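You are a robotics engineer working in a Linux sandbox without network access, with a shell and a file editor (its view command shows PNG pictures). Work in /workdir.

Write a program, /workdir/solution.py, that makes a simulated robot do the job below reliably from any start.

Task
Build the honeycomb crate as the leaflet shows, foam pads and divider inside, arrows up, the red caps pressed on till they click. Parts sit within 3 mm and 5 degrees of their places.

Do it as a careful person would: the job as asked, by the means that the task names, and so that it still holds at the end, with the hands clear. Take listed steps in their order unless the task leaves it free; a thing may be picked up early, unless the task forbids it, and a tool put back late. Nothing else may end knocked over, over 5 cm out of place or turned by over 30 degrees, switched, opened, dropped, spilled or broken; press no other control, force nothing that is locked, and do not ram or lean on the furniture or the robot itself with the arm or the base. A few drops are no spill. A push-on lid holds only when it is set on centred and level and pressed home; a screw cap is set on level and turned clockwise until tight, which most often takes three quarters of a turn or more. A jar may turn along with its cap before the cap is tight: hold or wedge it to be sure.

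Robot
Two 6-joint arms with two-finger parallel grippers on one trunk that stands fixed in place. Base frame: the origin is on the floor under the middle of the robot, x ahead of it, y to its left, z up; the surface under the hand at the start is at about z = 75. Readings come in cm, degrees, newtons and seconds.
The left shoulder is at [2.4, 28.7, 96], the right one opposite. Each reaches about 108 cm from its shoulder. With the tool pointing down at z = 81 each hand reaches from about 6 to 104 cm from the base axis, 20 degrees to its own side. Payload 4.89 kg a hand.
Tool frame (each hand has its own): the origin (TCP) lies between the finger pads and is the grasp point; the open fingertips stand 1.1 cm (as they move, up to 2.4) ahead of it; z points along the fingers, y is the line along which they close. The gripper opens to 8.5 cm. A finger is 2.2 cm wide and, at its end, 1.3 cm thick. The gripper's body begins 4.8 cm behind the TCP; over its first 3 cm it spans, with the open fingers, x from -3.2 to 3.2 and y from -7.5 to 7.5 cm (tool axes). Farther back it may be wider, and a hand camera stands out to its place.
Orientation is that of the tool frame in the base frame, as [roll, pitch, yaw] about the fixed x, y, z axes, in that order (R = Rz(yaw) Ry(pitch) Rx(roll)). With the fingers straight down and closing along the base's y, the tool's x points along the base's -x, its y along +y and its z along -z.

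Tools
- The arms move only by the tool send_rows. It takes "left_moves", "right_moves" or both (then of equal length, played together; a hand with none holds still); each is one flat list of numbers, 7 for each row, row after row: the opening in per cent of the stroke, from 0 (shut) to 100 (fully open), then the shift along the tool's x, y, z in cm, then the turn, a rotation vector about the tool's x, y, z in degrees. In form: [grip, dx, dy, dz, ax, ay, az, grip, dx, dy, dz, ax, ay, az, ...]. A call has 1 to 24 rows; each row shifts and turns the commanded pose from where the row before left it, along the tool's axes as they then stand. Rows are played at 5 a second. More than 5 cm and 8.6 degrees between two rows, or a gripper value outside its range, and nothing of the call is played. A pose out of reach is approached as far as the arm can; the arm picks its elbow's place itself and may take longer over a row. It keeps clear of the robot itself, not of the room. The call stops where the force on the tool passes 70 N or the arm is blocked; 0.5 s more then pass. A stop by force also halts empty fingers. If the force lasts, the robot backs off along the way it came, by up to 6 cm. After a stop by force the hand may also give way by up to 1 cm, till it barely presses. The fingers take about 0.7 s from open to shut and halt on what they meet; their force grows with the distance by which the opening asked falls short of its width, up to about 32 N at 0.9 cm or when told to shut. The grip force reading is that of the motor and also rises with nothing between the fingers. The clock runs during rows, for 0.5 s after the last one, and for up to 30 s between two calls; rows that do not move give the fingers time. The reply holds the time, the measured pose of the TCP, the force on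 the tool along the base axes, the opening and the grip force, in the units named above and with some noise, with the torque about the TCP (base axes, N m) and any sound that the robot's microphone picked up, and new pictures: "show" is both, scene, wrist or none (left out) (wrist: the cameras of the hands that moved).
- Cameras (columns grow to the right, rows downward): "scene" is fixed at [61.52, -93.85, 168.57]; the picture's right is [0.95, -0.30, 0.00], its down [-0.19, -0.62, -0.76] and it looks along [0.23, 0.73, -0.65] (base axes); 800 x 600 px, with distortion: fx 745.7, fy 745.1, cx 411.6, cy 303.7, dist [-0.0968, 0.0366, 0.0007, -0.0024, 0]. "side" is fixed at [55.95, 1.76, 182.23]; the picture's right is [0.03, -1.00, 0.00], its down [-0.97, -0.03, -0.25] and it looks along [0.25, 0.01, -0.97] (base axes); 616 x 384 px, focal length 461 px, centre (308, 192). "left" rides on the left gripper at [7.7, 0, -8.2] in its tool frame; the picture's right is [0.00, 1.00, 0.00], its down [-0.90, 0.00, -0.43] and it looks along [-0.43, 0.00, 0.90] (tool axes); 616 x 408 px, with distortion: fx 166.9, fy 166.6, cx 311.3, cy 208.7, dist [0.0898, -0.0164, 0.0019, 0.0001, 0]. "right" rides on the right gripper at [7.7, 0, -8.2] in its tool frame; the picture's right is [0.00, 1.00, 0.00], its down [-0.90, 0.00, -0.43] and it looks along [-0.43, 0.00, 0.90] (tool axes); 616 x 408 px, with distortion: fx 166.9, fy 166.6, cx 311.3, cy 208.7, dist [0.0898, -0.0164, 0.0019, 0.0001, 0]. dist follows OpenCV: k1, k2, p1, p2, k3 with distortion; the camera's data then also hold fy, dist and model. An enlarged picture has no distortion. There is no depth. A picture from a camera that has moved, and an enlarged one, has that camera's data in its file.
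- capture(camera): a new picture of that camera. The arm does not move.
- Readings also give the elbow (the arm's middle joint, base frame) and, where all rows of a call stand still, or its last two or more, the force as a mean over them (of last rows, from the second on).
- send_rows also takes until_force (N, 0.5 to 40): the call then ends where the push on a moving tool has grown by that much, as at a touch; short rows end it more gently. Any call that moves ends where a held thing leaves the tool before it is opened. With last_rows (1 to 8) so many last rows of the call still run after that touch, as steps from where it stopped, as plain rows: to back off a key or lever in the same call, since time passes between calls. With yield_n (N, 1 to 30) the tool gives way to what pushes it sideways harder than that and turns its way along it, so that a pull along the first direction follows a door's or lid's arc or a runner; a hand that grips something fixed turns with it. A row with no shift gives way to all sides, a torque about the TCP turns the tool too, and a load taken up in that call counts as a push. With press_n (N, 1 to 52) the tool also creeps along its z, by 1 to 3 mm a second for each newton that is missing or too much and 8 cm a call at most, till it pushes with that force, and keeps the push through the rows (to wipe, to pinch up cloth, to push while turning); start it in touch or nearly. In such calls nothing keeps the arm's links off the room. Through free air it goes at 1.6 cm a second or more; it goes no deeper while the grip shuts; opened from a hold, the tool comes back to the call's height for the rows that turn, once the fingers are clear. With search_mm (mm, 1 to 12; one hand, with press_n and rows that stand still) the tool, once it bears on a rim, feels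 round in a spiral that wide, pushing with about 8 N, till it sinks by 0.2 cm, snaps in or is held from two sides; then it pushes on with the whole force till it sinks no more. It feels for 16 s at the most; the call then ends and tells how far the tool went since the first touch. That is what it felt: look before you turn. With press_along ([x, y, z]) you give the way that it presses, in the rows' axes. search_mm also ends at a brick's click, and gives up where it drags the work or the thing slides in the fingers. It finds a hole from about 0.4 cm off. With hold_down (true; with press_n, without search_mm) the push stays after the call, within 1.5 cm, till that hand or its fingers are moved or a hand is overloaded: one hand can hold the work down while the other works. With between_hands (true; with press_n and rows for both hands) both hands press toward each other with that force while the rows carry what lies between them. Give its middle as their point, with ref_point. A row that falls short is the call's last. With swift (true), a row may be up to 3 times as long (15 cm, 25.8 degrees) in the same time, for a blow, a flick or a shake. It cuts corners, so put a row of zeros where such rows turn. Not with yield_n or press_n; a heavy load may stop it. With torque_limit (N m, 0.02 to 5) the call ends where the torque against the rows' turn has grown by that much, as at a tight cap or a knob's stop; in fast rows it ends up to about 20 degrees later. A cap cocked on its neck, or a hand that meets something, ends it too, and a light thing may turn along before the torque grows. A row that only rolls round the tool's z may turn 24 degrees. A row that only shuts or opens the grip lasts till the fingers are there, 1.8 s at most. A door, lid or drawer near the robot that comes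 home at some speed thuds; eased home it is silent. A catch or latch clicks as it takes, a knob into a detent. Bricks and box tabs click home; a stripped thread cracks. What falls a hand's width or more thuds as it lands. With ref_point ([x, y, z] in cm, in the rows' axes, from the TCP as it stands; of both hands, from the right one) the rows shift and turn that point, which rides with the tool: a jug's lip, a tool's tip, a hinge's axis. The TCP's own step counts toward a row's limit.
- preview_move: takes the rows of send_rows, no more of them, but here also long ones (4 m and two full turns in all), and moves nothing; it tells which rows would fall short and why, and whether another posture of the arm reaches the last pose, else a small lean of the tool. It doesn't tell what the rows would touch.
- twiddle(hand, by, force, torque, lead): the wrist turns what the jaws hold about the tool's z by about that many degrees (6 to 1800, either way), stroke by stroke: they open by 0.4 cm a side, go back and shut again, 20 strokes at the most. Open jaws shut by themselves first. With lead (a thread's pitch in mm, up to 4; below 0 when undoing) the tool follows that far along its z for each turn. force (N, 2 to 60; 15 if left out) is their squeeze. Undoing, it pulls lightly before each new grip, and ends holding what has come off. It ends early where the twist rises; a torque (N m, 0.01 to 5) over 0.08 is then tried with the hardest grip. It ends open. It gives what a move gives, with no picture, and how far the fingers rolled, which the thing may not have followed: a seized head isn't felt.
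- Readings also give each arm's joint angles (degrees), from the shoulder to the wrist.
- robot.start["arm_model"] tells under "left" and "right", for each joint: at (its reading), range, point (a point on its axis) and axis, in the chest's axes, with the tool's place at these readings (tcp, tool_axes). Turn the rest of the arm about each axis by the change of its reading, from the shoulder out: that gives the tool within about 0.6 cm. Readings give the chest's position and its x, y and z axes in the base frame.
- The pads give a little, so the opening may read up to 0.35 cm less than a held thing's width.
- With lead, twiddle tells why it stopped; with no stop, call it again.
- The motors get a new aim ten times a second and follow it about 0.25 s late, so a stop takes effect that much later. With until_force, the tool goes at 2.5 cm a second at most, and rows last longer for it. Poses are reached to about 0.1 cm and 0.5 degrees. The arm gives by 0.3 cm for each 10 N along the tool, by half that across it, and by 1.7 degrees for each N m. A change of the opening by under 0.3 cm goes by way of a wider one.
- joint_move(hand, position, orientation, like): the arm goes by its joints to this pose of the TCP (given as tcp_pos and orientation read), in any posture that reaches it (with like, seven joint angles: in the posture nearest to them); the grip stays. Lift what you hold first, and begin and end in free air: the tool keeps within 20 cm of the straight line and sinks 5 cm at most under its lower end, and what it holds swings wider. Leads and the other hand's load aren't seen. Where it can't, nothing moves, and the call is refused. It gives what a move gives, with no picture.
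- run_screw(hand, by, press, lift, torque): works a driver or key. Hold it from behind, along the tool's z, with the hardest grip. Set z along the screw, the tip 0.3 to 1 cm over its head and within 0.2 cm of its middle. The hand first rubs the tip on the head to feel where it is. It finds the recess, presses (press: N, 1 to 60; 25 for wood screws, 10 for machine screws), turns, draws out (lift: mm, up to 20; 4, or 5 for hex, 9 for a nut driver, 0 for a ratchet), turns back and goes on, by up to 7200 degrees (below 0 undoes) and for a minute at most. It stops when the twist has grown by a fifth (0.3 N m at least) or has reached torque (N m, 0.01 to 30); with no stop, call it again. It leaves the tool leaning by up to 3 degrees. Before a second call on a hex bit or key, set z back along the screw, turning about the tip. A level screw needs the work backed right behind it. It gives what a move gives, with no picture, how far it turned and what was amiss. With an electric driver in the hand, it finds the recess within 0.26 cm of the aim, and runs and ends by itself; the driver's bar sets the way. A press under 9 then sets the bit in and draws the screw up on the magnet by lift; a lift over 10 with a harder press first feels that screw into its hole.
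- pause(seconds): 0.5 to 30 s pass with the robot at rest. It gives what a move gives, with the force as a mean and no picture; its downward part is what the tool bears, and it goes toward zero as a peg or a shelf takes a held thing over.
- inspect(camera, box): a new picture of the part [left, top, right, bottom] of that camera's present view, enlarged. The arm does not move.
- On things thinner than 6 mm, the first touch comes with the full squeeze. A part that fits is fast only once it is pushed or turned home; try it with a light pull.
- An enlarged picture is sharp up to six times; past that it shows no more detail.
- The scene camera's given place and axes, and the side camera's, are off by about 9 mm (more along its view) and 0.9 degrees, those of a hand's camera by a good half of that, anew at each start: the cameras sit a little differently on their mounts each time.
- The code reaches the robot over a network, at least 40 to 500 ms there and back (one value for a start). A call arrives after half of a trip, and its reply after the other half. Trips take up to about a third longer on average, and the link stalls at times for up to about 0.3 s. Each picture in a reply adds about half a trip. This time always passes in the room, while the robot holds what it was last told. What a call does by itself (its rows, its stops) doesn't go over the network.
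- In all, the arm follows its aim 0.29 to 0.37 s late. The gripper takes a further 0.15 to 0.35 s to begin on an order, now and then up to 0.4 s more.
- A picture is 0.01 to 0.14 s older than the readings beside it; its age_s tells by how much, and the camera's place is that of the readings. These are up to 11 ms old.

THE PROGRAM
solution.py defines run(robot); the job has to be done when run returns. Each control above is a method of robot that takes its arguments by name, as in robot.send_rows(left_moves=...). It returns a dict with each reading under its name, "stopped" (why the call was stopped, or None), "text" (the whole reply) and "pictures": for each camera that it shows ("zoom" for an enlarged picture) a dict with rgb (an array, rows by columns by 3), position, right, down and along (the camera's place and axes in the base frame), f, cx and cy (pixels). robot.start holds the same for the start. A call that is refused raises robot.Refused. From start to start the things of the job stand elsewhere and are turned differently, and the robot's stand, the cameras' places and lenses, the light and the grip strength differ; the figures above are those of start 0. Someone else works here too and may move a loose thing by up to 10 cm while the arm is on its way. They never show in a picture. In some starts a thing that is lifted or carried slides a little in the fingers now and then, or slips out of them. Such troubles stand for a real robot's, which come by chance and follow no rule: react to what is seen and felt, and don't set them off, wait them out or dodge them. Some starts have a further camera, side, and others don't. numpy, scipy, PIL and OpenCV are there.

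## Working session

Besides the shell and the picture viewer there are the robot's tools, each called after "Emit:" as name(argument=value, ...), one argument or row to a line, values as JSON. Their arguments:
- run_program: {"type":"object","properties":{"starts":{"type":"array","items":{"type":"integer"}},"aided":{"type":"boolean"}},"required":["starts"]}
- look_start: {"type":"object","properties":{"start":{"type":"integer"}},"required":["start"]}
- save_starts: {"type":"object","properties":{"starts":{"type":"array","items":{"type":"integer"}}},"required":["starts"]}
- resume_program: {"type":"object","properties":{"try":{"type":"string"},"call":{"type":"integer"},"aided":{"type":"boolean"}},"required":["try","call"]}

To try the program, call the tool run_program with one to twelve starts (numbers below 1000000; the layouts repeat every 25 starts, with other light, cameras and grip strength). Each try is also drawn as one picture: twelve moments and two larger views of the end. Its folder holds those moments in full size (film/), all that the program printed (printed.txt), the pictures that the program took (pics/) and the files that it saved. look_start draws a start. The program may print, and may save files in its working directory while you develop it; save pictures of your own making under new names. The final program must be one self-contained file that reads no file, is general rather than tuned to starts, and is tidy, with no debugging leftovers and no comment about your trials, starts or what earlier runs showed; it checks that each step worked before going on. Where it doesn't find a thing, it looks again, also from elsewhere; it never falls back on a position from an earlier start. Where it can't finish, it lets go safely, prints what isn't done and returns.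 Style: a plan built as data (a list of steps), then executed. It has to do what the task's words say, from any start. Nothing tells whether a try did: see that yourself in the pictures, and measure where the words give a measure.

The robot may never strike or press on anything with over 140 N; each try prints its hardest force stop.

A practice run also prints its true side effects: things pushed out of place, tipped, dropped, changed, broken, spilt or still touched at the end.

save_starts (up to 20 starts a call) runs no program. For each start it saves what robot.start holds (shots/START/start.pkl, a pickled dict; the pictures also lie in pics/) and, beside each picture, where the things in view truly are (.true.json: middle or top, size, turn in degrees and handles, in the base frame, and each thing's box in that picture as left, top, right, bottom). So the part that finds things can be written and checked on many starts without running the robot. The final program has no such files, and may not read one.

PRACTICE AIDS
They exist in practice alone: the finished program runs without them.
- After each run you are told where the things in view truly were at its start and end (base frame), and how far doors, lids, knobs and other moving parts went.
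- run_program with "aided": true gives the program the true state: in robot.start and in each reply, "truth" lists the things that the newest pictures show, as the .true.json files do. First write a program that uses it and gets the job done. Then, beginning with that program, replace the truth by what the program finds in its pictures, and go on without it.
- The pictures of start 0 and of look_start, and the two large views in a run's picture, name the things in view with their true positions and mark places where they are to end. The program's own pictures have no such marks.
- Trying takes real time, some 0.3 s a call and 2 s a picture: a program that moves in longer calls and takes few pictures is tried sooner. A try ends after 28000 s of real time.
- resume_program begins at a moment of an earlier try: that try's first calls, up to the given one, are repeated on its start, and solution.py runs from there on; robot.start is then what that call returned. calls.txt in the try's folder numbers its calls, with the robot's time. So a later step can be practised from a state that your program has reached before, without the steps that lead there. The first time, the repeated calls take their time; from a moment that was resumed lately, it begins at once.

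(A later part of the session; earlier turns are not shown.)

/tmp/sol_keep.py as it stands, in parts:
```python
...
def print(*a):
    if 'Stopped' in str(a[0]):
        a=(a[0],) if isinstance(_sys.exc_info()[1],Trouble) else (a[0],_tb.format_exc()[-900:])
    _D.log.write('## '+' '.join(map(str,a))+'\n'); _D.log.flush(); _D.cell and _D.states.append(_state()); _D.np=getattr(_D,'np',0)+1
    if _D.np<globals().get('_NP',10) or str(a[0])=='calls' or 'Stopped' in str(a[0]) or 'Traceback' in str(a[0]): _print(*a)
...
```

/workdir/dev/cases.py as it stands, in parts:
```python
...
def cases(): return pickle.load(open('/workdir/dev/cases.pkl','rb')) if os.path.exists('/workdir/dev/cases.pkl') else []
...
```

```bash
cd /workdir; cat src/g_choice.py src/h_handler.py
```

```text
# ---------------------------------------------------------------- choosing a grasp

APPROACH = 2.5              # a part pauses this far above its guides, to be looked at


@dataclass
class Target:
    """Poses at any of which a part may be set down."""
    poses: np.ndarray
    entry: float = 0.0      # height over them at which it meets its guides
    drop: float = 0.0       # height over them at which it is let go


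@dataclass
class Grasp:
    """Which hand takes which thing in what way, and where it brings it."""
    hand: Hand
    thing: Thing
    grips: Grips
    tool: np.ndarray        # in the thing's frame
    goal: np.ndarray
    entry: float
    cost: float


class Stops:
    """Tool poses at a thing. Their room is checked only as they come into question."""

    def __init__(self, cell, hand, thing, tools, openings, rise=4.0):
        self.hand, self.tools, self.leaflets = hand, tools, cell.leaflets
        self.passage = cell.prospect(hand, thing, openings)
        slack = np.minimum(hand.slack(tools), hand.slack(shift(z=rise) @ tools))
        tilt = np.degrees(np.arccos(-tools[:, 2, 2].clip(-1, 1)))
        winding = np.abs(hand.rolls(tools))
        self.costs = (0.02 * tilt + 0.12 * (6 - slack).clip(0) + 0.4 * (2.5 - slack).clip(0)
                      + 0.01 * (winding - 110).clip(0) + 1.5 * (-tools[:, 2, 0]).clip(0))
        corners = gripper_boxes(max(openings)).corners().reshape(-1, 3)
        lowest = tools[:, 2, 3] + (tools[:, 2, :3] @ corners[ConvexHull(corners).vertices].T).min(1)
        self.checked = (slack < 0.3) | (lowest < cell.bench + 0.2)
        self.costs[self.checked] = np.inf

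    def check(self, indices):
        indices = np.unique(indices[~self.checked[indices]])
        self.checked[indices] = True
        for height in (0, 0.7, 2.2, 4.5):
            indices = indices[np.isfinite(self.costs[indices])]
            if not len(indices):
                return
            gaps = self.passage.gaps(raised(self.tools[indices], height))
            self.costs[indices] += np.where(gaps < 0.2, np.inf, 0.5 * (0.9 - gaps).clip(0))
        behind = self.hand.body(self.tools[indices], WIDE).gaps(self.leaflets)
        self.costs[indices] += 0.3 * (1 - behind).clip(0)

    def best(self, extra=0.0):
        """The index of the cheapest pose, and its cost."""
        while True:
            order = np.argsort(self.costs + extra)[:60]
            if self.checked[order[0]]:
                return order[0], (self.costs + extra)[order[0]]
            self.check(order)


def easiest(cell, hand, thing, grips, target, chance, limit):
    """The cheapest of these grips that suits both ends of the carry, if it is under the limit."""
    picks = Stops(cell, hand, thing, thing.pose @ grips.tools, (grips.opening, grips.width))
    usable = np.nonzero(picks.costs + grips.costs < limit)[0]
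    if not len(usable):
        return None
    goals, count = target.poses, len(usable)
    tools = shift(z=target.drop) @ goals[:, None] @ grips.tools[usable]
    places = Stops(cell, hand, thing, tools.reshape(-1, 4, 4), (grips.release, grips.width),
                   max(4, target.entry + APPROACH - target.drop))
    lengths = np.array([difference(thing.pose, goal) for goal in goals]) @ (0.02, 0.004)
    fixed = grips.costs[usable] + RANDOM.uniform(0, chance, count) + lengths[:, None]
    fixed += 0.01 * abs(thing.middle[1] - hand.shoulder[1])
    for _ in range(200):
        costs = fixed + picks.costs[usable] + places.costs.reshape(-1, count)
        ways = np.argsort(costs.min(0))[:40]
        ends = costs.argmin(0)[ways]
        if costs.min() >= limit:
            break
        if picks.checked[usable[ways[0]]] and places.checked[ends[0] * count + ways[0]]:
            return Grasp(hand, thing, grips, grips.tools[usable[ways[0]]], goals[ends[0]],
                         target.entry, costs.min())
        picks.check(usable[ways])
        places.check((ends * count + ways)[np.isfinite(picks.costs[usable[ways]])])
    return None


def can_carry(cell, grasp):
    load = Load(grasp.thing, inv(grasp.tool), grasp.grips.width, grasp.grips.release)
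    passage = cell.prospect(grasp.hand, grasp.thing, [load.width], load)
    try:
        return bool(passage.route(passage.freed(grasp.thing.pose @ grasp.tool),
                                  shift(z=grasp.entry + APPROACH) @ grasp.goal @ grasp.tool))
    except Trouble:
        return False


def best_grasp(cell, things, targets, chance):
    """The easiest way to bring one of the things to the first target that allows it, or None.

    Chance blurs the costs, so that a way that has failed need not be chosen again.
    """
    for target in targets:
        for blur in (chance, chance + 1, chance + 3, chance + 6):
            best = None
            for grips, thing, hand in itertools.product(GRIPS[things[0].shape], things, cell.hands):
                limit = best.cost if best else np.inf
                best = easiest(cell, hand, thing, grips, target, blur, limit) or best
            if not best:
                break
            if can_carry(cell, best):
                return best
    return None


# ---------------------------------------------------------------- handling one part

CAUGHT = 0.5                # so deep in its guides, a part can no longer fall
ACROSS = np.array([(0, 0), (0, 0.28), (0, -0.28)])  # offsets at which a part feels for its guides
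AROUND = np.r_[ACROSS, 0.14 * np.array(SIGNS) * (1.73, 1)]


class Handler(Finder):
    """Takes parts, sets them down, presses and shoves them, and looks at the outcome."""

    def views_of(self, hand, shape, *poses):
        """The part as the working hand sees it, and with the crate as the other hand does."""
        points = np.concatenate([apply(pose, shape.vertices) for pose in poses])
        points = np.r_[points + 1.5, points - 1.5]
        crate = apply(self.base.pose, BASE.vertices)
        return [self.picture(hand, points), self.picture(self.other(hand), np.r_[points, crate])]

    def confirm(self, hand, thing):
        """Looks once more at a part from just above it, in case it has been moved."""
        view = self.picture(hand, around(thing.middle, thing.shape.radius + 2))
        matcher = Matcher(thing.shape, [view], self.solids(thing))
        spin = np.array([0, 0, 0, 0, 0, thing.shape is not CAP or abs(thing.pose[2, 2]) < 0.9])
        near = matcher.fit(thing.pose, (0.4, 0.4, 0, 0, 0, 0) + 2 * spin, tries=500)
        rivals = [matcher.fit(thing.pose, (3, 3, 0, 0, 0, 0) + 12 * spin),
                  *matcher.look_alikes(near.pose)]
        if not near.likely or max(rivals, key=Fit.merit).beats(near, 0.15):
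            thing.state = 'lost'
            raise Trouble(f'the {thing.shape.name} is not where it was')
        thing.pose = near.pose

    def pick(self, grasp):
        hand, thing, grips = grasp.hand, grasp.thing, grasp.grips
        self.watch(self.other(hand))
        self.travel(hand, hovering(thing.pose @ grasp.tool, thing), grips.opening)
        self.confirm(hand, thing)
        tool = thing.pose @ grasp.tool
        above = hovering(tool, thing)
        hand.settle(above)
        if not hand.feel(raised(tool, 0.3)):
            hand.settle(tool)
        arrived = hand.pose
        if difference(arrived, tool)[0] < 0.35:
            hand.set_grip(0)
        if abs(hand.opening - grips.width) > 0.45:
            hand.set_grip(grips.opening)
            hand.feel(above)
            thing.state = 'lost'
            raise Trouble(f'the fingers did not get hold of the {thing.shape.name}')
        hold = shift(*(inv(arrived) @ tool)[:3, 3] * (1, 0, 1)) @ inv(grasp.tool)
        hand.load = Load(thing, hold, hand.opening, grips.release)
        thing.state, thing.pushes, thing.fast = 'held', 0, False
        self.lift(hand)

    def lift(self, hand):
        """Draws the load up till it is clear of everything."""
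        if hand.feel(self.passage(hand).freed(hand.pose), force=20):
            raise Trouble(f'the {hand.load.thing.shape.name} is caught')

    def measure_hold(self, hand, views):
        """Finds how the load sits in the fingers, where it may have slid."""
        load, tool = hand.load, hand.pose
        shape = load.thing.shape
        matcher = Matcher(shape, views, self.solids())
        swing = {PAD: (12, 4, 1.5), CAP: (0, 0, 0)}.get(shape, (2, 4, 1.5))
        fit = matcher.fit(tool @ load.hold, (0.6, 0.2, 0.6, *swing), tool)
        slid = matcher.fit(tool @ load.hold, (2.5, 0.3, 2.5, swing[0], 25, 2), tool, 5000)
        far = (np.array(difference(fit.pose, slid.pose)) > (0.5, 9)).any()
        fit = slid if (far and slid.beats(fit, 0.08) if shape is CAP else slid.beats(fit, 0)) else fit
        rival = max([fit, *matcher.look_alikes(fit.pose)], key=Fit.merit)
        fit = rival if rival.beats(fit, 0.06) else fit
        fit = fit if shape is CAP else matcher.right_way(fit, 0.3)
        if fit.good:
            seen = inv(tool) @ fit.pose
            doubtful = shape is POST and (np.array(difference(load.hold, seen)) < (0.7, 3)).all()
            load.hold = midway(load.hold, seen) if doubtful else seen
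        return fit.good

    def follow_base(self, views):
        """The base has some play in its jig, and takes along what is built on it."""
        fit = Matcher(BASE, views, self.solids(self.base)).fit(
            self.base.pose, (0.2, 0.2, 0, 0, 0, 0.6), tries=300)
        change = fit.pose @ inv(self.base.pose) if fit.good else np.eye(4)
        for thing in [self.base, *self.things]:
            if thing.state == 'built':
                thing.pose = change @ thing.pose
        return change

    def lowest(self, hand, goal):
        """How near to its goal the hand has room to bring the load, and to let go of it."""
        heights = np.arange(0, WALL_HEIGHT + 1, 0.05)
        passage = self.prospect(hand, hand.load.thing, (hand.load.width, hand.load.release))
        room = passage.gaps(lifted(heights) @ goal @ inv(hand.load.hold))
        return heights[np.argmax(np.r_[room[:-1] > 0.15, True])]

    def lower(self, hand, goal, entry, floor):
        """Feels the load into its guides and down toward its goal; tells whether it went in."""
        shape, hold = hand.load.thing.shape, hand.load.hold
        frame = shift(*goal[:3, 3]) @ turn(z=heading(goal[:3, 1]) - 90)
        offset, clicks = np.zeros(2), self.link.clicks

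        def tool(height, along=0.0, lean=0.0):
            there = frame @ shift(along + offset[0], offset[1], height) @ turn(y=lean)
            return there @ inv(frame) @ goal @ inv(hold)

        def height():
            return (hand.pose @ hold)[2, 3] - goal[2, 3]

        def dip(upper, lower):
            hand.feel(tool(*upper))
            hand.settle(tool(*upper), hold[:3, 3])
            hand.feel(tool(*lower))
            tipping = shape not in (POST, CAP) and hand.force[2] > 2.5
            return not entry or height() < lower[0] + 0.35 and not tipping

        stages = [([max(entry, floor) + 0.4], [max(entry - 0.9, floor, 0.3)])]
        if entry == WALL_HEIGHT:    # one end, then the other, then past the end of the divider
            lean = math.degrees(0.9 / shape.size[0])
            way = max((1, -1), key=lambda way: hand.slack(tool(entry, 0, way * lean)[None])[0])
            stages = [((entry + 0.85, -0.35 * way, way * lean), (entry, -0.35 * way, way * lean)),
                      ((entry, 0.25 * way, way * lean), (entry - 0.6, 0.25 * way)),
                      ([DIVIDER.size[2] + 0.5], [DIVIDER.size[2] - 0.7])]
        for stage in stages:
            for offset in offset + (AROUND if shape in (POST, CAP, LID) else ACROSS):
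                if dip(*stage) or self.link.clicks > clicks:
                    break
            else:
                return False
        if floor > 0.3:
            hand.settle(tool(floor), hold[:3, 3])
            return True
        force = 4 if not entry else 18 if shape is CAP else 8
        for level in [*np.arange(height() - 0.7, 0.6, -3), -0.4]:
            if hand.feel(tool(level), force=force):
                break
        return height() < 0.5 or entry in (0, WALL_HEIGHT) or self.link.clicks > clicks

    def let_go(self, hand):
        load, hand.load = hand.load, None
        load.thing.pose, load.thing.state = hand.pose @ load.hold, 'loose'
        hand.set_grip(load.release)
        hand.feel(hovering(hand.pose, load.thing), force=10)

    def deliver(self, hand, goal, entry):
        """Brings the load to a goal on the base, in the rack or on the bench, and lets go."""
        thing = hand.load.thing
        on_base = goal[2, 3] > self.base.pose[2, 3] - 1 and self.over_base(goal[:3, 3])
        clicks = self.link.clicks
        for attempt in range(4):
            hold = hand.load.hold
            self.travel(hand, shift(z=entry + APPROACH) @ goal @ inv(hold))
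            views = self.views_of(hand, thing.shape, hand.pose @ hold)
            if on_base:
                goal = self.follow_base(views) @ goal
            seen = self.measure_hold(hand, views)
            if difference(hold, hand.load.hold)[1] > 6 or not (seen or attempt):
                continue
            floor = self.lowest(hand, goal)
            if floor > max(entry - CAUGHT - 0.1, 0.5):
                break
            if self.lower(hand, goal, entry, floor):
                self.let_go(hand)
                thing.fast = self.link.clicks > clicks
                return self.examine(hand, thing, goal)
            self.lift(hand)
        raise Trouble(f'the {thing.shape.name} cannot be set down where it is to go')

    def assess(self, thing, views, goal):
        """Finds where near its goal a part has come to rest."""
        shape = thing.shape
        matcher = Matcher(shape, views, self.solids(thing))
        spin = 4 * (shape is not CAP or abs(goal[2, 2]) < 0.9)
        seated = matcher.fit(goal, (0.6, 0.6, 0, 0, 0, spin), tries=500)
        fit = max((matcher.fit(pose, (0.6, 0.6, 0.8, 4, 4, spin)) for pose in (goal, thing.pose)),
                  key=Fit.merit)
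        proud = fit.beats(seated, 0.1) and not (thing.fast or shape.sits(fit.pose, goal))
        return fit if proud else seated

    def examine(self, hand, thing, goal):
        fit = self.assess(thing, self.views_of(hand, thing.shape, thing.pose, goal), goal)
        if fit.edges < 0.55 or fit.colour < 0.3:
            thing.state = 'lost'
            raise Trouble(f'the {thing.shape.name} is not where it was left')
        thing.pose = fit.pose

    def poke(self, thing, tools, stroke, force, extra=0.0):
        """Moves the shut fingers of the better placed hand by a stroke, from one of the poses.

        Returns that hand and how much of the stroke it made, or nothing if neither has room.
        """
        thing.pushes += 1
        ways = []
        for hand in self.hands:
            starts = Stops(self, hand, thing, tools, [0])
            ends = Stops(self, hand, thing, shift(*stroke * (1, 1, 0)) @ tools, [0])
            ends.check(np.arange(len(tools)))
            ways.append((*starts.best(ends.costs + extra), hand))
        index, cost, hand = min(ways, key=lambda way: way[1])
        if cost == np.inf:
            return None, 0.0
        start, above = tools[index], hovering(tools[index], thing)
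        self.watch(self.other(hand))
        self.travel(hand, above, 0)
        if not hand.feel(start):
            hand.settle(start)
            hand.feel(shift(*stroke) @ start, force=force)
        made = (hand.pose - start)[:3, 3] @ unit(stroke)
        hand.feel(shift(*-0.6 * unit(stroke)) @ hand.pose, force=20)
        hand.feel(raised(hand.pose, above[2, 3] + 1 - hand.pose[2, 3]), force=10)
        return hand, made

    def press(self, thing, goal):
        """Pushes a part home, and feels how far down it is then."""
        top = apply(thing.pose, (0, 0, thing.shape.size[2])) + 0.6 * UP
        depth = top[2] - apply(goal, (0, 0, thing.shape.size[2]))[2]
        tools = shift(*top) @ spun(24) @ leaning(0, 0) @ shift(z=-fingertip(0))
        clicks = self.link.clicks
        hand, made = self.poke(thing, tools, -UP * (depth + 1.2), 25)
        if hand:
            thing.fast = self.link.clicks > clicks or abs(made - depth) < 0.3
            self.examine(hand, thing, goal)

    def shove(self, thing, way, aside=0.0):
        """Slides a part by a level vector, pushing so far aside of its middle; returns the hand."""
        frame = shift(*thing.middle) @ turn(z=heading(way))
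        outline = apply(inv(frame) @ thing.pose, thing.shape.vertices)
        near = outline[np.abs(outline[:, 1] - aside) < np.abs(outline[:, 1] - aside).min() + 3]
        face = near[near[:, 0] < near[:, 0].min() + 0.6]
        tools = np.array([leaning(azimuth, 0) @ turn(x, y) for azimuth in (0, 180)
                          for x, y in [(0, 0), (20, 0), (-20, 0), (35, 0), (-35, 0), (0, 25),
                                       (0, -25)]])
        tips = np.array([apply(tool, block(-1.1, 1.1, -0.72, 0.72, 1.4, 2.4)) for tool in tools])
        tools[:, :3, 3] = np.c_[face[:, 0].min() - 0.6 - tips[..., 0].max(1),
                                aside - tips[..., 1].mean(1), -tips[..., 2].min(1)]
        top = face[:, 2].max()
        levels = np.linspace(max(outline[:, 2].min() + 0.35, top - 1.65), top - 0.15, 4)
        tools = (frame @ lifted(levels)[:, None] @ tools).reshape(-1, 4, 4)
        hand, _ = self.poke(thing, tools, way + 0.6 * unit(way), 8, np.repeat(levels, len(tips)))
        if hand:
            thing.pose = shift(*way) @ thing.pose
        return hand
```

```bash
cd /workdir; cat src/i_builder.py src/j_plan.py; cat dev/wrap.py dev/drop.py dev/build.sh dev/cases.py
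```

```text
# ---------------------------------------------------------------- building

ROUNDS = 24                 # of moves, for one step of the plan
PATIENCE = 8                # with troubles, for one step of the plan
ENTRY = {PAD: RAIL_HEIGHT, POST: PEG_HEIGHT, DIVIDER: RAIL_HEIGHT, LONG_WALL: WALL_HEIGHT,
         SHORT_WALL: WALL_HEIGHT, LID: PIN_TOP - WALL_HEIGHT,
         CAP: PIN_TOP - WALL_HEIGHT - LID_THICKNESS}
PLAY = {PAD: (0.16, 0.18, 2.5), DIVIDER: (0.2, 0.6, 6)}     # along, across and askew
GUIDED_PLAY = 0.6, 0.6, 6   # a part that looks no farther off is held in place by its guides
TIPPED = {POST: [[turn(x=90), turn(y=-90)]],        # other ways than upright to leave a part
          CAP: [[turn(y=angle), turn(y=-angle)] for angle in (20, 36, 90, 108)],
          **dict.fromkeys(BOARDS, [[turn(y=90), turn(y=-90)], [turn(y=180)]])}


class Builder(Handler):
    """Brings the parts to their places, and puts right what goes wrong."""

    def __init__(self, robot):
        super().__init__(robot)
        self.assigned, self.troubles, self.moves, self.shaken = [], 0, 0, False

    @property
    def chance(self):
        """How freely to choose: the longer a step takes, the more other ways are tried."""
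        return 0.3 * self.troubles + 0.2 * max(0, self.moves - 3)

    def best_grasp(self, things, targets):
        for cap in things * (things[0].shape is CAP):
            outward = cap.middle - self.nearer_hand(cap.middle).shoulder
            outward = apply(turn(z=RANDOM.normal(0, 30 * self.chance)), outward * (1, 1, 0))
            spins = cap.pose @ spun(360)
            way = -UP if abs(cap.pose[2, 2]) < 0.9 else outward
            cap.pose = spins[np.argmax(spins[:, :3, 0] @ way)]
        return best_grasp(self, things, targets, self.chance)

    def transfer(self, grasp):
        self.pick(grasp)
        self.deliver(grasp.hand, grasp.goal, grasp.entry)

    def free_spots(self, thing, count):
        """Points on the bench with room for a part, the handiest first."""
        cells = np.mgrid[-4:23, -10:41].reshape(2, -1).T
        spots = np.c_[cells + self.base.pose[:2, 3], np.full(len(cells), self.bench)]
        probes = Boxes.spanning((0, 0, 0, 0, 0.5, 6)).at(twist(np.pad(spots, ((0, 0), (0, 3)))))
        room = probes.gaps(Boxes.join(self.solids(thing)), far=20.0)
        beside = probes.gaps(self.base.boxes, far=20.0)
        reach = np.linalg.norm(spots - self.hands[0].shoulder, axis=1)
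        wanted = thing.shape.radius + 2.5
        merit = np.minimum(room, wanted) + 0.7 * np.minimum(beside, 9) - 0.1 * reach
        merit += RANDOM.uniform(0, 0.01 + self.chance, len(spots))
        chosen = []
        for index in np.argsort(-merit):
            if all(np.linalg.norm(spots[index] - spot) > 3 for spot in chosen):
                chosen.append(spots[index])
            if len(chosen) == count:
                break
        return chosen

    def rests(self, thing):
        """Where a part can be left for a while: at best upright, or else on another side."""
        shape, targets = thing.shape, []
        if shape in BOARDS:
            slots = np.array([board.home for board in self.things if board.shape in BOARDS])
            feet = (slots[:, None] @ spun(2)).reshape(-1, 4, 4)
        else:
            feet = np.concatenate([shift(*spot) @ spun(12) for spot in self.free_spots(thing, 3)])
        for turns in [[turn()], *TIPPED.get(shape, [])]:
            poses = []
            for side in turns:
                points = apply(side, shape.vertices)
                x, y, _ = apply(side, shape.middle)
                poses += list(feet @ shift(-x, -y, -points[:, 2].min()) @ side)
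            poses = np.array(poses)
            others = [other.boxes for other in [self.base, *self.things]
                      if other is not thing and other.state in ('loose', 'built')]
            others += self.fixtures * (shape not in BOARDS)
            poses = poses[shape.solids.at(poses).gaps(Boxes.join(others)) > 0.8]
            if len(poses):
                targets.append(Target(poses, RAIL_HEIGHT * (shape in BOARDS)))
        return targets

    def put_down(self, hand):
        """Leaves the load at a rest, or else on whatever is below it, to be looked at afresh."""
        load = hand.load
        for target in self.rests(load.thing):
            stops = Stops(self, hand, load.thing, target.poses @ inv(load.hold),
                          (load.width, load.release))
            index, cost = stops.best(RANDOM.uniform(0, self.chance, len(target.poses)))
            if cost < np.inf and self.troubles % 4 < 3:
                self.lift(hand)
                self.deliver(hand, target.poses[index], target.entry)
                break
        else:
            hand.feel(shift(z=self.bench - hand.pose[2, 3]) @ hand.pose, force=4)
            self.let_go(hand)
        load.thing.state = 'lost'

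    def recover(self):
        """Empties the hands, finds what has gone astray, and sees whether the crate has suffered."""
        for hand in self.hands:
            if hand.load:
                self.put_down(hand)
        for thing in self.things:
            if thing.state == 'lost':
                self.shaken |= thing.place is not None
                self.relocate(thing)
        if self.shaken:
            self.review()

    def review(self):
        """Looks over the parts that are built in; those that have moved count as loose again."""
        built = [thing for thing in self.assigned if thing.state == 'built']
        if any(thing.shape is LID for thing in built):
            built = [thing for thing in built if thing.shape in (LID, CAP)]
        views = self.look(apply(self.base.pose, (0, 0, 4)), 16, 3) if built else []
        self.shaken = False
        if views:
            self.follow_base(views)
        for thing in built:
            matcher = Matcher(thing.shape, views, self.solids(thing))
            fit = matcher.fit(thing.pose, (0.3, 0.3, 0.2, 1, 1, 1), tries=300)
            if fit.count > 100 and max(fit.edges, matcher.judge(thing.pose).edges) < 0.6:
                thing.state, thing.fast = 'lost', False
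            elif fit.count > 100 and thing.shape in PLAY:
                fit = matcher.fit(thing.pose, (0.6, 0.6, 0, 0, 0, 4), tries=500)
                if fit.beats(matcher.judge(thing.pose), 0.15):
                    thing.pose, thing.state, thing.pushes = fit.pose, 'loose', 0

    def dislodge(self, thing):
        """Shoves a part that no hand can take toward the robot and into the open."""
        axes = thing.pose[:3, :2].T
        bearing = heading(axes[np.abs(axes[:, 2]).argmin()])
        ways = 4 * (turn(z=bearing) @ spun(4))[:, :3, 0]
        others = Boxes.join(self.solids(thing))
        room = thing.boxes.at(twist(np.pad(ways + 0.3 * UP, ((0, 0), (0, 3))))).gaps(others)
        merit = np.minimum(room, 3) - 0.5 * ways[:, 0] + RANDOM.uniform(0, self.troubles, 4)
        for index in np.argsort(-merit):
            on_bench = thing.middle[0] + ways[index, 0] > self.base.pose[0, 3] - 6
            hand = on_bench and room[index] > 0 and self.shove(thing, ways[index])
            if hand:
                return self.confirm(hand, thing)
        raise Trouble(f'no hand can get at the {thing.shape.name}')

    def bring(self, things, place):
        """Sets one of the things in a place, or at least gets it into a better pose for that."""
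        shape = things[0].shape
        poses, entry = shape.alike(self.base.pose @ place), ENTRY[shape]
        drops = [0.65 * (shape is PAD), entry - CAUGHT - 0.15]
        grasp = self.best_grasp(things, [Target(poses, entry, drop) for drop in drops])
        if not grasp:
            grasp = self.best_grasp(things[:1], self.rests(things[0]))
        thing = grasp.thing if grasp else things[0]
        if thing.place is None:
            for other in things:
                other.place = None
            thing.place = place
            self.assigned = [other for other in self.assigned if other not in things] + [thing]
        if grasp:
            self.transfer(grasp)
        else:
            self.dislodge(thing)

    def spares(self, shape):
        return [thing for thing in self.things if thing.shape is shape and thing.place is None]

    def goal_of(self, thing):
        goals = thing.shape.alike(self.base.pose @ thing.place)
        return min(goals, key=lambda goal: difference(goal, thing.pose)[1])

    def true_up(self, thing, goal):
        """Shoves a pad or the divider at the spot where it is farthest off."""
        ends = np.array([(5, 0, 0), (-5, 0, 0)])
        (along, first, _), (_, second, _) = apply(inv(goal) @ thing.pose, ends) - ends
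        errors = [(along, 0, 0)] + [(first, 1, 5), (second, 1, -5)] * (thing.shape is PAD)
        off, axis, spot = max(errors, key=lambda error: abs(error[0]))
        hand = self.shove(thing, -off * goal[:3, axis], spot * np.sign(off))
        if hand:
            self.examine(hand, thing, goal)

    def advance(self, thing):
        """Does the next thing that a part needs to sit in its place."""
        shape, goal = thing.shape, self.goal_of(thing)
        off = np.abs(apply(inv(goal), thing.middle) - shape.middle)
        askew = difference(goal, thing.pose)[1] * (shape is not CAP)
        play = np.array(PLAY.get(shape, GUIDED_PLAY)) * (1 + 0.25 * min(thing.pushes, 3))
        down = thing.fast or shape is not CAP and shape.sits(thing.pose, goal)
        guided = off[:2].max() < 0.6 and off[2] < ENTRY[shape] - CAUGHT and tilt_of(thing.pose) < 15
        if down and (np.r_[off[:2], askew] < play).all():
            thing.state = 'built'
        elif down and shape in PLAY and off.max() < 3 and askew < 25 and thing.pushes < 6:
            self.true_up(thing, goal)
        elif guided and shape is not PAD and not thing.pushes:
            self.press(thing, goal)
        else:
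            self.bring([thing] + self.spares(shape) * (not self.over_base(thing.middle)), thing.place)

    def persist(self, next_move):
        """Makes moves till none is left, first of all for parts that are not yet in place."""
        self.troubles = 0
        for self.moves in range(ROUNDS):
            try:
                self.recover()
                unsettled = [thing for thing in self.assigned if thing.state != 'built']
                if any(thing.state == 'lost' for thing in unsettled):
                    continue
                if unsettled:
                    self.advance(unsettled[0])
                elif not next_move():
                    return
            except Trouble as trouble:
                self.troubles += trouble.weight
                if self.troubles >= PATIENCE:
                    raise
                print(f'{trouble}; trying again')
        raise Trouble('too many attempts have failed')

    def fit_part(self, shape, place):
        """Takes a loose part of the shape and sets it in its place on the base."""
        def next_move():
            if any(thing.place is place for thing in self.assigned):
                return False
            self.bring(self.spares(shape), place)
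            return True

        self.persist(next_move)

    def bring_near(self, shape):
        """Moves parts out from behind the base, where the crate would shut the hand out."""
        def next_move():
            behind = [thing for thing in self.things if thing.shape is shape
                      and thing.middle[1] < self.base.pose[1, 3] + 19]
            if behind:
                thing = max(behind, key=lambda thing: thing.middle[1])
                grasp = self.best_grasp([thing], self.rests(thing))
                self.transfer(grasp) if grasp else self.dislodge(thing)
            return behind

        self.persist(next_move)

    def check(self):
        """Looks over the crate and puts right what has moved."""
        self.shaken = True
        self.persist(lambda: False)

    def withdraw(self):
        """Lets go of everything and takes the hands away."""
        for hand, _ in itertools.product(self.hands, range(4)):
            try:
                if hand.load:
                    self.put_down(hand)
                self.park(hand)
            except Trouble as trouble:
                self.troubles += 1
                print(trouble)


# ---------------------------------------------------------------- the plan

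CORNERS = [shift(x * PEG_X, y * PEG_Y) @ turn(z=angle)
           for x, y, angle in ((1, 1, 180), (1, -1, 90), (-1, 1, 270), (-1, -1, 0))]
CHECK = ('look over the crate', Builder.check)


def fitting(title, shape, places):
    return [(title, Builder.fit_part, shape, place) for place in places]


ASSEMBLY = [
    *fitting('lay a foam pad', PAD, [shift(0, side * PAD_OFFSET) for side in (-1, 1)]),
    ('bring the caps within reach', Builder.bring_near, CAP),
    *fitting('set a corner post', POST, CORNERS),
    *fitting('stand the divider', DIVIDER, [shift()]),
    CHECK,
    *fitting('slide in a long wall', LONG_WALL, [shift(0, side * PEG_Y) for side in (-1, 1)]),
    CHECK,
    *fitting('slide in a short wall', SHORT_WALL,
             [shift(side * PEG_X) @ turn(z=90) for side in (1, -1)]),
    CHECK,
    *fitting('put on the lid', LID, [shift(z=WALL_HEIGHT)]),
    *fitting('press on a cap', CAP,
             [corner @ shift(z=WALL_HEIGHT + LID_THICKNESS) for corner in CORNERS]),
    CHECK,
]

PLAN = [
    ('find the base', Builder.find_base),
    ('find the parts', Builder.find_parts,
     [step[2] for step in ASSEMBLY if step[1] is Builder.fit_part]),
    *ASSEMBLY,
]


def run(robot):
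    builder = Builder(robot)
    for number, (title, action, *arguments) in enumerate(PLAN):
        try:
            action(builder, *arguments)
        except Exception as trouble:
            print(f'Stopped: {trouble}. Not done:', '; '.join(step[0] for step in PLAN[number:]))
            break
    else:
        print('The crate is built.')
    builder.withdraw()

# ======================= development wrapper (not part of the final program)
import pickle as _pk, time as _tm, traceback as _tb
np.set_printoptions(precision=2,suppress=True,linewidth=170)
class _D: views=[]; fits=[]; moves=[]; n=0; truth=None; t0=_tm.process_time(); w0=_tm.time(); cell=None
def _show(T): return np.r_[T[:3,3],Rotation.from_matrix(T[:3,:3]).as_euler('xyz',degrees=True)]
class _Robot:
    def __init__(s,r): s.r=r; s.start=r.start; s.Refused=r.Refused
    def __getattr__(s,name):
        def call(**kw):
            if _tm.time()-_D.w0>globals().get('_WALL',2100): raise RuntimeError('out of time')
            out=getattr(s.r,name)(**kw); _D.n+=1
            if name=='send_rows': _D.moves.append((kw,{k:out[k] for k in out if k.endswith(('tcp_pos','orientation','ft_force','width','stopped'))}))
            if name=='inspect': _D.truth=out.get('truth')
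            if name=='send_rows':
                h='left' if 'left_moves' in kw else 'right'
                heard=[l for l in out['text'].split('\n') if l.startswith('heard')]
                F=np.array(out[h+'_ft_force'])
                _D.log.write(f"{_D.n} t={out['clock']} {h} rows={len(kw[h+'_moves'])//7} {kw.get('until_force','')} p={out[h+'_tcp_pos']} o={out[h+'_orientation']} w={out[h+'_width']} F={F} {out['stopped'] or ''} {heard or ''}\n"); _D.log.flush()
                if (heard and 'snap' not in str(heard)) or (out['stopped'] and 'until_force' not in kw) or np.linalg.norm(F)>20: print(f'  #{_D.n}',h,out[h+'_tcp_pos'],F,(out['stopped'] or '')[:70],heard)
            return out
        return call
_vi=View.__init__
def _view_init(self,picture,camera,tool,body):
    _vi(self,picture,camera,tool,body); self.id=len(_D.views); self.truth=_D.truth
    _D.views.append(dict(pic={k:v for k,v in picture.items() if k!='rgb'},tool=tool,body=(body.frames,body.half),balance=camera.balance,error=camera.error.copy(),truth=_D.truth,call=_D.n,side=[h.side for h in _D.cell.hands if h.camera is camera][0]))
    cv2.imwrite(f'v{self.id}.png',picture['rgb'][:,:,::-1])
View.__init__=_view_init
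_ci=Cell.__init__
def _cell_init(self,robot): _D.cell=self; _ci(self,robot)
Cell.__init__=_cell_init
_NAMES={'post':'corner post','cap':'corner cap','pad':'foam pad','lid':'crate lid','divider':'white divider'}
def _err(shape,pose,views):
    c=apply(pose,shape.middle); ts=[]
    for v in views:
        t=v.truth or []; t=t['things'] if isinstance(t,dict) else t
        ts+=[x for x in t if x['name']==_NAMES.get(shape.name,shape.name)]
    if not ts: return ''
    t=min(ts,key=lambda t:np.linalg.norm(c-t['centre'])); return f"err {c-t['centre']} tilt {tilt_of(pose):.1f}/{t['tilt']}"
_mi=Matcher.__init__
def _m_init(self,shape,views,others=()): _mi(self,shape,views,others); self.others=others
Matcher.__init__=_m_init
_mf=Matcher.fit; _md=Matcher.discover
def _rec(self,kind,f,**kw):
    _D.fits.append(dict(kind=kind,shape=self.shape.name,views=[v.id for v in self.views],errors=[v.camera.error.copy() for v in self.views],others=[(b.frames,b.half) for b in self.others],result=f.pose,edges=f.edges,colour=f.colour,call=_D.n,**kw))
    _D.log.write(f'   fit{len(_D.fits)-1} {kind} {self.shape.name} v{[v.id for v in self.views]} {_show(f.pose)} e={f.edges:.2f} c={f.colour:.2f} {_err(self.shape,f.pose,self.views)}\n')
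def _m_fit(self,pose,spread,pivot=None,tries=1500):
    f=_mf(self,pose,spread,pivot,tries)
    if not getattr(self,'quiet',0): _rec(self,'fit',f,pose=pose,spread=spread,pivot=pivot,tries=tries)
    return f
def _m_disc(self,seeds,spread,count):
    self.quiet=1; fs=_md(self,seeds,spread,count); self.quiet=0
    for f in fs[:2]:
        if f is fs[0] or f.good: _rec(self,'discover',f,spread=spread)
    return fs
Matcher.fit=_m_fit; Matcher.discover=_m_disc
_mh=Handler.measure_hold
def _mh2(self,hand,views):
    h=hand.load.hold; r=_mh(self,hand,views); d=difference(h,hand.load.hold); _D.log.write(f'   hold {hand.load.thing.shape.name} {r} {d[0]:.2f} {d[1]:.1f} {"SLID" if d[0]>.9 or d[1]>4 else ""}\n'); return r
Handler.measure_hold=_mh2
_SN={s.name:s for s in (BASE,POST,LID,PAD,CAP,*BOARDS)}
def _state():
    c=_D.cell
    return dict(call=_D.n,step=_D.step,cams={h.side:(h.camera.error.copy(),h.camera.balance) for h in c.hands},base=c.base.pose.copy() if c.base else None,bench=c.bench,
      things=[(t.shape.name,t.pose.copy(),t.home.copy(),t.state) for t in c.things],extra=[{k:v for k,v in vars(t).items() if k not in('shape','pose','home','state')} for t in c.things],fixtures=[(b.frames,b.half) for b in c.fixtures],
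      hands={h.side:(h.grip,h.aim.copy(),h.load and (c.things.index(h.load.thing),h.load.hold.copy(),h.load.width,h.load.release)) for h in c.hands},
      readings={k:v for k,v in c.link.readings.items() if k not in ('pictures','truth')})
def _restore(c,s):
    for h in c.hands: h.camera.error,h.camera.balance=s['cams'][h.side]
    c.base=Thing(BASE,s['base'],s['base'],'built'); c.bench=s['base'][2,3]-DECK_HEIGHT
    c.things=[Thing(_SN[n],p,hm,st) for n,p,hm,st in s['things']]
    for t,e in zip(c.things,s.get('extra',[])): vars(t).update(e)
    hs=[t.pose for t in c.things]
    for t in c.things: t.pose=t.home
    c.fixtures=[]; c.add_fixtures()
    for t,p in zip(c.things,hs): t.pose=p
    for h in c.hands:
        if 'hands' in s:
            h.grip,h.aim,ld=s['hands'][h.side]; h.load=ld and Load(c.things[ld[0]],*ld[1:])
_D.states=[]; _D.step=0
def _stepped(k,title,action):
    def go(*a):
        _D.step=k; _D.states.append(_state()); _D.log.write(f'== {k} {title}\n'); return action(*a)
    return go
PLAN[:]=[(s[0],_stepped(k,s[0],s[1]),*s[2:]) for k,s in enumerate(PLAN)]
_print=print
import warnings as _wn, sys as _sys; _wn.filterwarnings('ignore',message='Gimbal')
def print(*a):
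    if 'Stopped' in str(a[0]):
        a=(a[0],) if isinstance(_sys.exc_info()[1],Trouble) else (a[0],_tb.format_exc()[-900:])
    _D.log.write('## '+' '.join(map(str,a))+'\n'); _D.log.flush(); _D.cell and _D.states.append(_state()); _D.np=getattr(_D,'np',0)+1
    if _D.np<globals().get('_NP',10) or str(a[0])=='calls' or 'Stopped' in str(a[0]) or 'Traceback' in str(a[0]): _print(*a)
_run=run
def run(robot):
    _D.log=open('log.txt','w')
    try: globals().get('_script',_run)(_Robot(robot))
    except Exception: print(_tb.format_exc()[-1500:])
    finally:
        c=_D.cell
        _pk.dump(dict(states=_D.states,moves=_D.moves,views=_D.views,fits=_D.fits,cams={h.side:(h.camera.error,h.camera.balance) for h in c.hands},base=c.base.pose if c.base else None,things=[(t.shape.name,t.pose,t.home,t.state) for t in c.things]),open('rec.pkl','wb'))

# ---- practice harness: lets go of a carried part at a random moment
_WALL=3000; _NP=6
_DROP=globals().get('_DROP',{'long wall':0.5,'short wall':0.5,'divider':0.5,'post':0.1,'lid':0.4})
_H=dict(done=set(),rng=None,plan=None)
_pick0=Handler.pick; _play0=Link.play
def _pick(self,grasp):
    if _H['rng'] is None: _H['rng']=np.random.default_rng(int(abs(self.link.robot.start['left_tcp_pos'][0]*1000+self.link.robot.start['right_tcp_pos'][1]*77777))+globals().get('_SEED',0))
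    _H['plan']=None; r=_H['rng']
    if id(grasp.thing) not in _H['done']:
        _H['done'].add(id(grasp.thing))
        if r.uniform()<_DROP.get(grasp.thing.shape.name,0): _H['plan']=r.uniform(0.1,1.05)
    _pick0(self,grasp)
def _play(self,side,rows,**guards):
    hand=[h for h in _D.cell.hands if h.side==side][0]
    if hand.load and _H['plan'] and len(rows)>4 and not guards:
        k=min(len(rows),int(_H['plan']*len(rows))); _H['plan']=None; g=100*(hand.load.width+1.2)/WIDE
        rows=[list(r) for r in rows[:min(k+4,22)]]+[[0,0,0,0,0,0,0]]*1
        for r in rows[max(0,k-1):-1]: r[0]=g
        rows.insert(-1,[g,0,0,0,0,0,0])
        s=_play0(self,side,rows); _play0(self,side,[[g,0,0,0,0,0,0]]*4); _play0(self,side,[[0,0,0,0,0,0,0]])
        _D.log.write(f'## DROP {hand.load.thing.shape.name} row {k}\n'); return 'left the'
    return _play0(self,side,rows,**guards)
Handler.pick=_pick; Link.play=_play
def _script(robot):
    b=Builder(robot); out=[]
    for title,action,*args in PLAN:
        try: action(b,*args)
        except Trouble as t:
            print(f'Stopped: {t}')
            bad=[x for x in b.assigned if x.state!='built']
            if not bad or any(x.shape not in (*BOARDS,CAP) for x in bad) or any(h.load for h in b.hands): break
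            for x in bad:
                b.assigned.remove(x); x.state='built' if x.state=='loose' else 'gone'
    b.withdraw()
#!/bin/bash
cd /workdir
if [ "$1" = final ]; then cat src/[a-z]_*.py > solution.py; else cat src/[a-z]_*.py dev/wrap.py > solution.py; fi
python3 -c "import ast;ast.parse(open('solution.py').read())" && wc -l solution.py
# drop cases: the cell's belief at a slip, the views after it, and the true poses
exec(open('/workdir/dev/rec.py').read())
import re,os
def things_of(d):
    t=d['truth'] or []; return t['things'] if isinstance(t,dict) else t
def true_pose(shape,x,views):
    R=Rotation.from_euler('zyx',[[x['yaw'],p,r] for p in range(-88,89,2) for r in range(-180,180,2)],degrees=True) if 0 else Rotation.from_euler('xyz',[[r,p,x['yaw']] for p in range(-90,91,2) for r in range(-180,180,2)],degrees=True)
    M=R.as_matrix(); M=M[np.abs(np.degrees(np.arccos(M[:,2,2].clip(-1,1)))-x['tilt'])<1.5]
    P=np.tile(np.eye(4),(len(M),1,1)); P[:,:3,:3]=M; P[:,:3,3]=x['centre']; P=P@shift(*-centre_of(shape))
    if shape is POST: P=(P[:,None]@shift(*shape.middle)@spun(4)@shift(*-shape.middle)).reshape(-1,4,4)
    m=Matcher(shape,views); p=P[np.argmax(m.rate(P,0.2))]
    return m.fit(p,(.2,.2,.2,2,2,2),tries=500)
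def centre_of(shape): return shape.middle
def collect(run):
    R=Rec(run); out=[]; n=0; calls=[]
    for l in open(R.d+'/log.txt'):
        m=re.match(r'(\d+) t=',l)
        if m: n=int(m[1])
        if l.startswith('## the') and 'slipped' in l: calls.append((n,l[7:l.index(' slipped')]))
    for n,name in calls:
        k=[k for k,s in enumerate(R.r['states']) if s['call']==n][0]; st=R.r['states'][k]
        ids=[i for i,d in enumerate(R.r['views']) if d['call']>n][:4]; truth=[]
        for i in ids:
            for x in things_of(R.r['views'][i]):
                if not any(x['name']==u['name'] and np.linalg.norm(np.subtract(x['centre'],u['centre']))<.5 for u in truth): truth.append(x)
        poses={}; left=list(truth)
        for j,(nm,p,h,s) in sorted(enumerate(st['things']),key=lambda a:a[1][3]=='lost'):
            c=apply(p,SN[nm].middle); xs=[x for x in left if SH[x['name']] is SN[nm]]
            if not xs: continue
            x=min(xs,key=lambda x:np.linalg.norm(c-x['centre'])); d=np.linalg.norm(c-x['centre'])
            if s!='lost' and d>2.5: continue
            left.remove(x)
            if s=='lost' or d>.45: f=true_pose(SN[nm],x,[R.v(i) for i in ids]); poses[j]=f.pose; print(run[4:],n,nm,s,show(f.pose).round(1),round(f.edges,2))
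        out.append(dict(run=run,k=k,call=n,name=name,views=ids,poses=poses))
    return out
def cases(): return pickle.load(open('/workdir/dev/cases.pkl','rb')) if os.path.exists('/workdir/dev/cases.pkl') else []
def case_cell(c,true=True):
    R=Rec(c['run']); cell=cell_at(R,c['k'],int(c['run'].split('start')[1])%25); lost=[t for t in cell.things if t.state=='lost'][-1]
    if true:
        for j,p in c['poses'].items(): cell.things[j].pose=p; cell.things[j].state='loose' if cell.things[j].state=='lost' else cell.things[j].state
    return R,cell,lost
if __name__=='__main__' and len(sys.argv)>1 and sys.argv[0].endswith('cases.py'):
    old=[c for c in cases() if c['run'] not in sys.argv[1:]]
    pickle.dump(old+[c for r in sys.argv[1:] for c in collect(r)],open('/workdir/dev/cases.pkl','wb'))
```

```bash
cd /workdir; cp -r src src_029; cat dev/rec.py | head -70; cat dev/ed.py; cat dev/res.py; ls runs | tail -30; python3 - <<'E'
exec(open('/workdir/dev/cases.py').read())
for i,c in enumerate(cases()): print(i,c['run'],c['call'],c['name'],list(c['poses']))
E
```

```text
exec(open('/workdir/dev/t.py').read()); exec(open('/workdir/dev/fake.py').read())
SN={s.name:s for s in (BASE,POST,LID,PAD,CAP,*BOARDS)}
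class Rec:
    def __init__(s,d):
        s.d='/workdir/runs/'+d; s.r=pickle.load(open(s.d+'/rec.pkl','rb')); s.c={}
        s.cams={h:Camera(e,b) for h,(e,b) in s.r['cams'].items()}
        s.base=s.r['base']
    def v(s,i):
        if i not in s.c:
            d=s.r['views'][i]; pic=dict(d['pic'],rgb=cv2.imread(f'{s.d}/v{i}.png')[:,:,::-1])
            s.c[i]=View(pic,s.cams[d['side']],d['tool'],Boxes(*d['body'])); t=d['truth'] or []
            s.c[i].truth=t['things'] if isinstance(t,dict) else t
        return s.c[i]
    def m(s,k):
        f=s.r['fits'][k]; return Matcher(SN[f['shape']],[s.v(i) for i in f['views']],[Boxes(*b) for b in f['others']]),f
    def showfit(s,ks,sc=1,nc=2):
        ims=[];names=[]
        for k in ks:
            m,f=s.m(k)
            for i in range(len(m.views)): ims.append(overlay(m,f['result'],i,sc)); names.append(f"fit{k} v{f['views'][i]}")
        sheet(ims,nc,names=names)
    def showviews(s,ids,nc=3,sc=1):
        sheet([cv2.resize(cv2.imread(f'{s.d}/v{i}.png'),None,fx=sc,fy=sc) for i in ids],nc,names=[f'v{i}' for i in ids])
_w=open('/workdir/dev/wrap.py').read(); _SN=SN; exec(_w[_w.index('def _restore'):_w.index('_D.states=[]')])
def cell_at(R,k,n=0):
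    s=R.r['states'][k]; r=Fake(n); c=Builder(r); c.fake=r; r.st.update(s['readings']); c.link.readings=dict(r.st); _restore(c,s)
    c.assigned=[t for t in c.things if t.place is not None]; return c
def states(R): return [(k,s['step'],s['call']) for k,s in enumerate(R.r['states'])]
def sub(f,a,b):
    f='/workdir/'+f; s=open(f).read(); assert s.count(a)==1,(f,a,s.count(a)); open(f,'w').write(s.replace(a,b))
def cut(f,a,b,new):
    f='/workdir/'+f; s=open(f).read(); assert s.count(a)==1,(f,a,s.count(a)); i=s.index(a); j=s.index(b,i+1) if b else len(s); open(f,'w').write(s[:i]+new+s[j:])
# res.py RUN CALL|end START [script]: dev build that resumes with the recorded state
import sys,pickle,base64,subprocess,zlib,numpy as np
run,call,n=sys.argv[1:4]
subprocess.run(['/workdir/dev/build.sh'])
r=pickle.load(open(f'/workdir/runs/{run}/rec.pkl','rb'))
s=dict(cams=r['cams'],base=np.array([[0,-1,0,75.2],[1,0,0,4],[0,0,1,80.3],[0,0,0,1.]]),things=[(a,h,h,'loose') for a,p,h,_ in r['things']],step=2) if call=='home' else [s for s in r['states'] if s['call']==int(call)][-1]
st=pickle.load(open(f'/workdir/shots/{n}/start.pkl','rb'))
keep={'arm_model':st['arm_model'],'pictures':{k:dict(v,rgb=v['rgb'].shape) for k,v in st['pictures'].items() if k in('left','right')}}
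blob=base64.b64encode(zlib.compress(pickle.dumps((s,keep))))
open('/workdir/solution.py','a').write(f'''
import base64 as _b64, zlib as _zl
_S,_K=_pk.loads(_zl.decompress(_b64.b64decode({blob!r})))
for _p in _K['pictures'].values(): _p['rgb']=np.full(_p['rgb'],128,np.uint8)
_ci0=Cell.__init__
def _ci2(self,robot):
    robot.start=dict(robot.start,**_K); _ci0(self,robot); _restore(self,_S)
Cell.__init__=_ci2
del PLAN[:_S['step']]
'''+(open(sys.argv[4]).read() if len(sys.argv)>4 else ''))
026_start35
026_start36
026_start38
026_start39
026_start40
026_start41
026_start42
027_start30
027_start35
027_start38
027_start40
027_start43
027_start44
027_start45
027_start46
027_start47
027_start48
028_start49
028_start50
028_start51
028_start52
028_start53
028_start54
028_start55
028_start56
028_start57
028_start58
028_start59
028_start60
029_start59
0 027_start48 94 pad [2]
1 027_start48 169 cap [6]
2 027_start48 300 post []
3 028_start49 206 post [9, 8]
4 028_start50 289 divider [13]
5 028_start50 401 long wall [12]
6 028_start50 436 long wall [15, 11]
7 028_start52 208 post []
8 028_start54 304 divider [15, 13]
9 028_start54 491 long wall [15, 12]
10 028_start54 598 lid [15, 0]
11 028_start55 280 divider [15, 13]
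12 028_start56 363 long wall [11]
13 028_start56 398 long wall [12]
14 028_start56 475 short wall [15]
15 028_start56 545 lid [15, 0]
16 028_start57 341 divider [12, 13]
17 028_start58 426 short wall [14]
18 028_start60 331 long wall [11]
19 028_start60 396 long wall [12]
20 028_start60 473 short wall [15]
```

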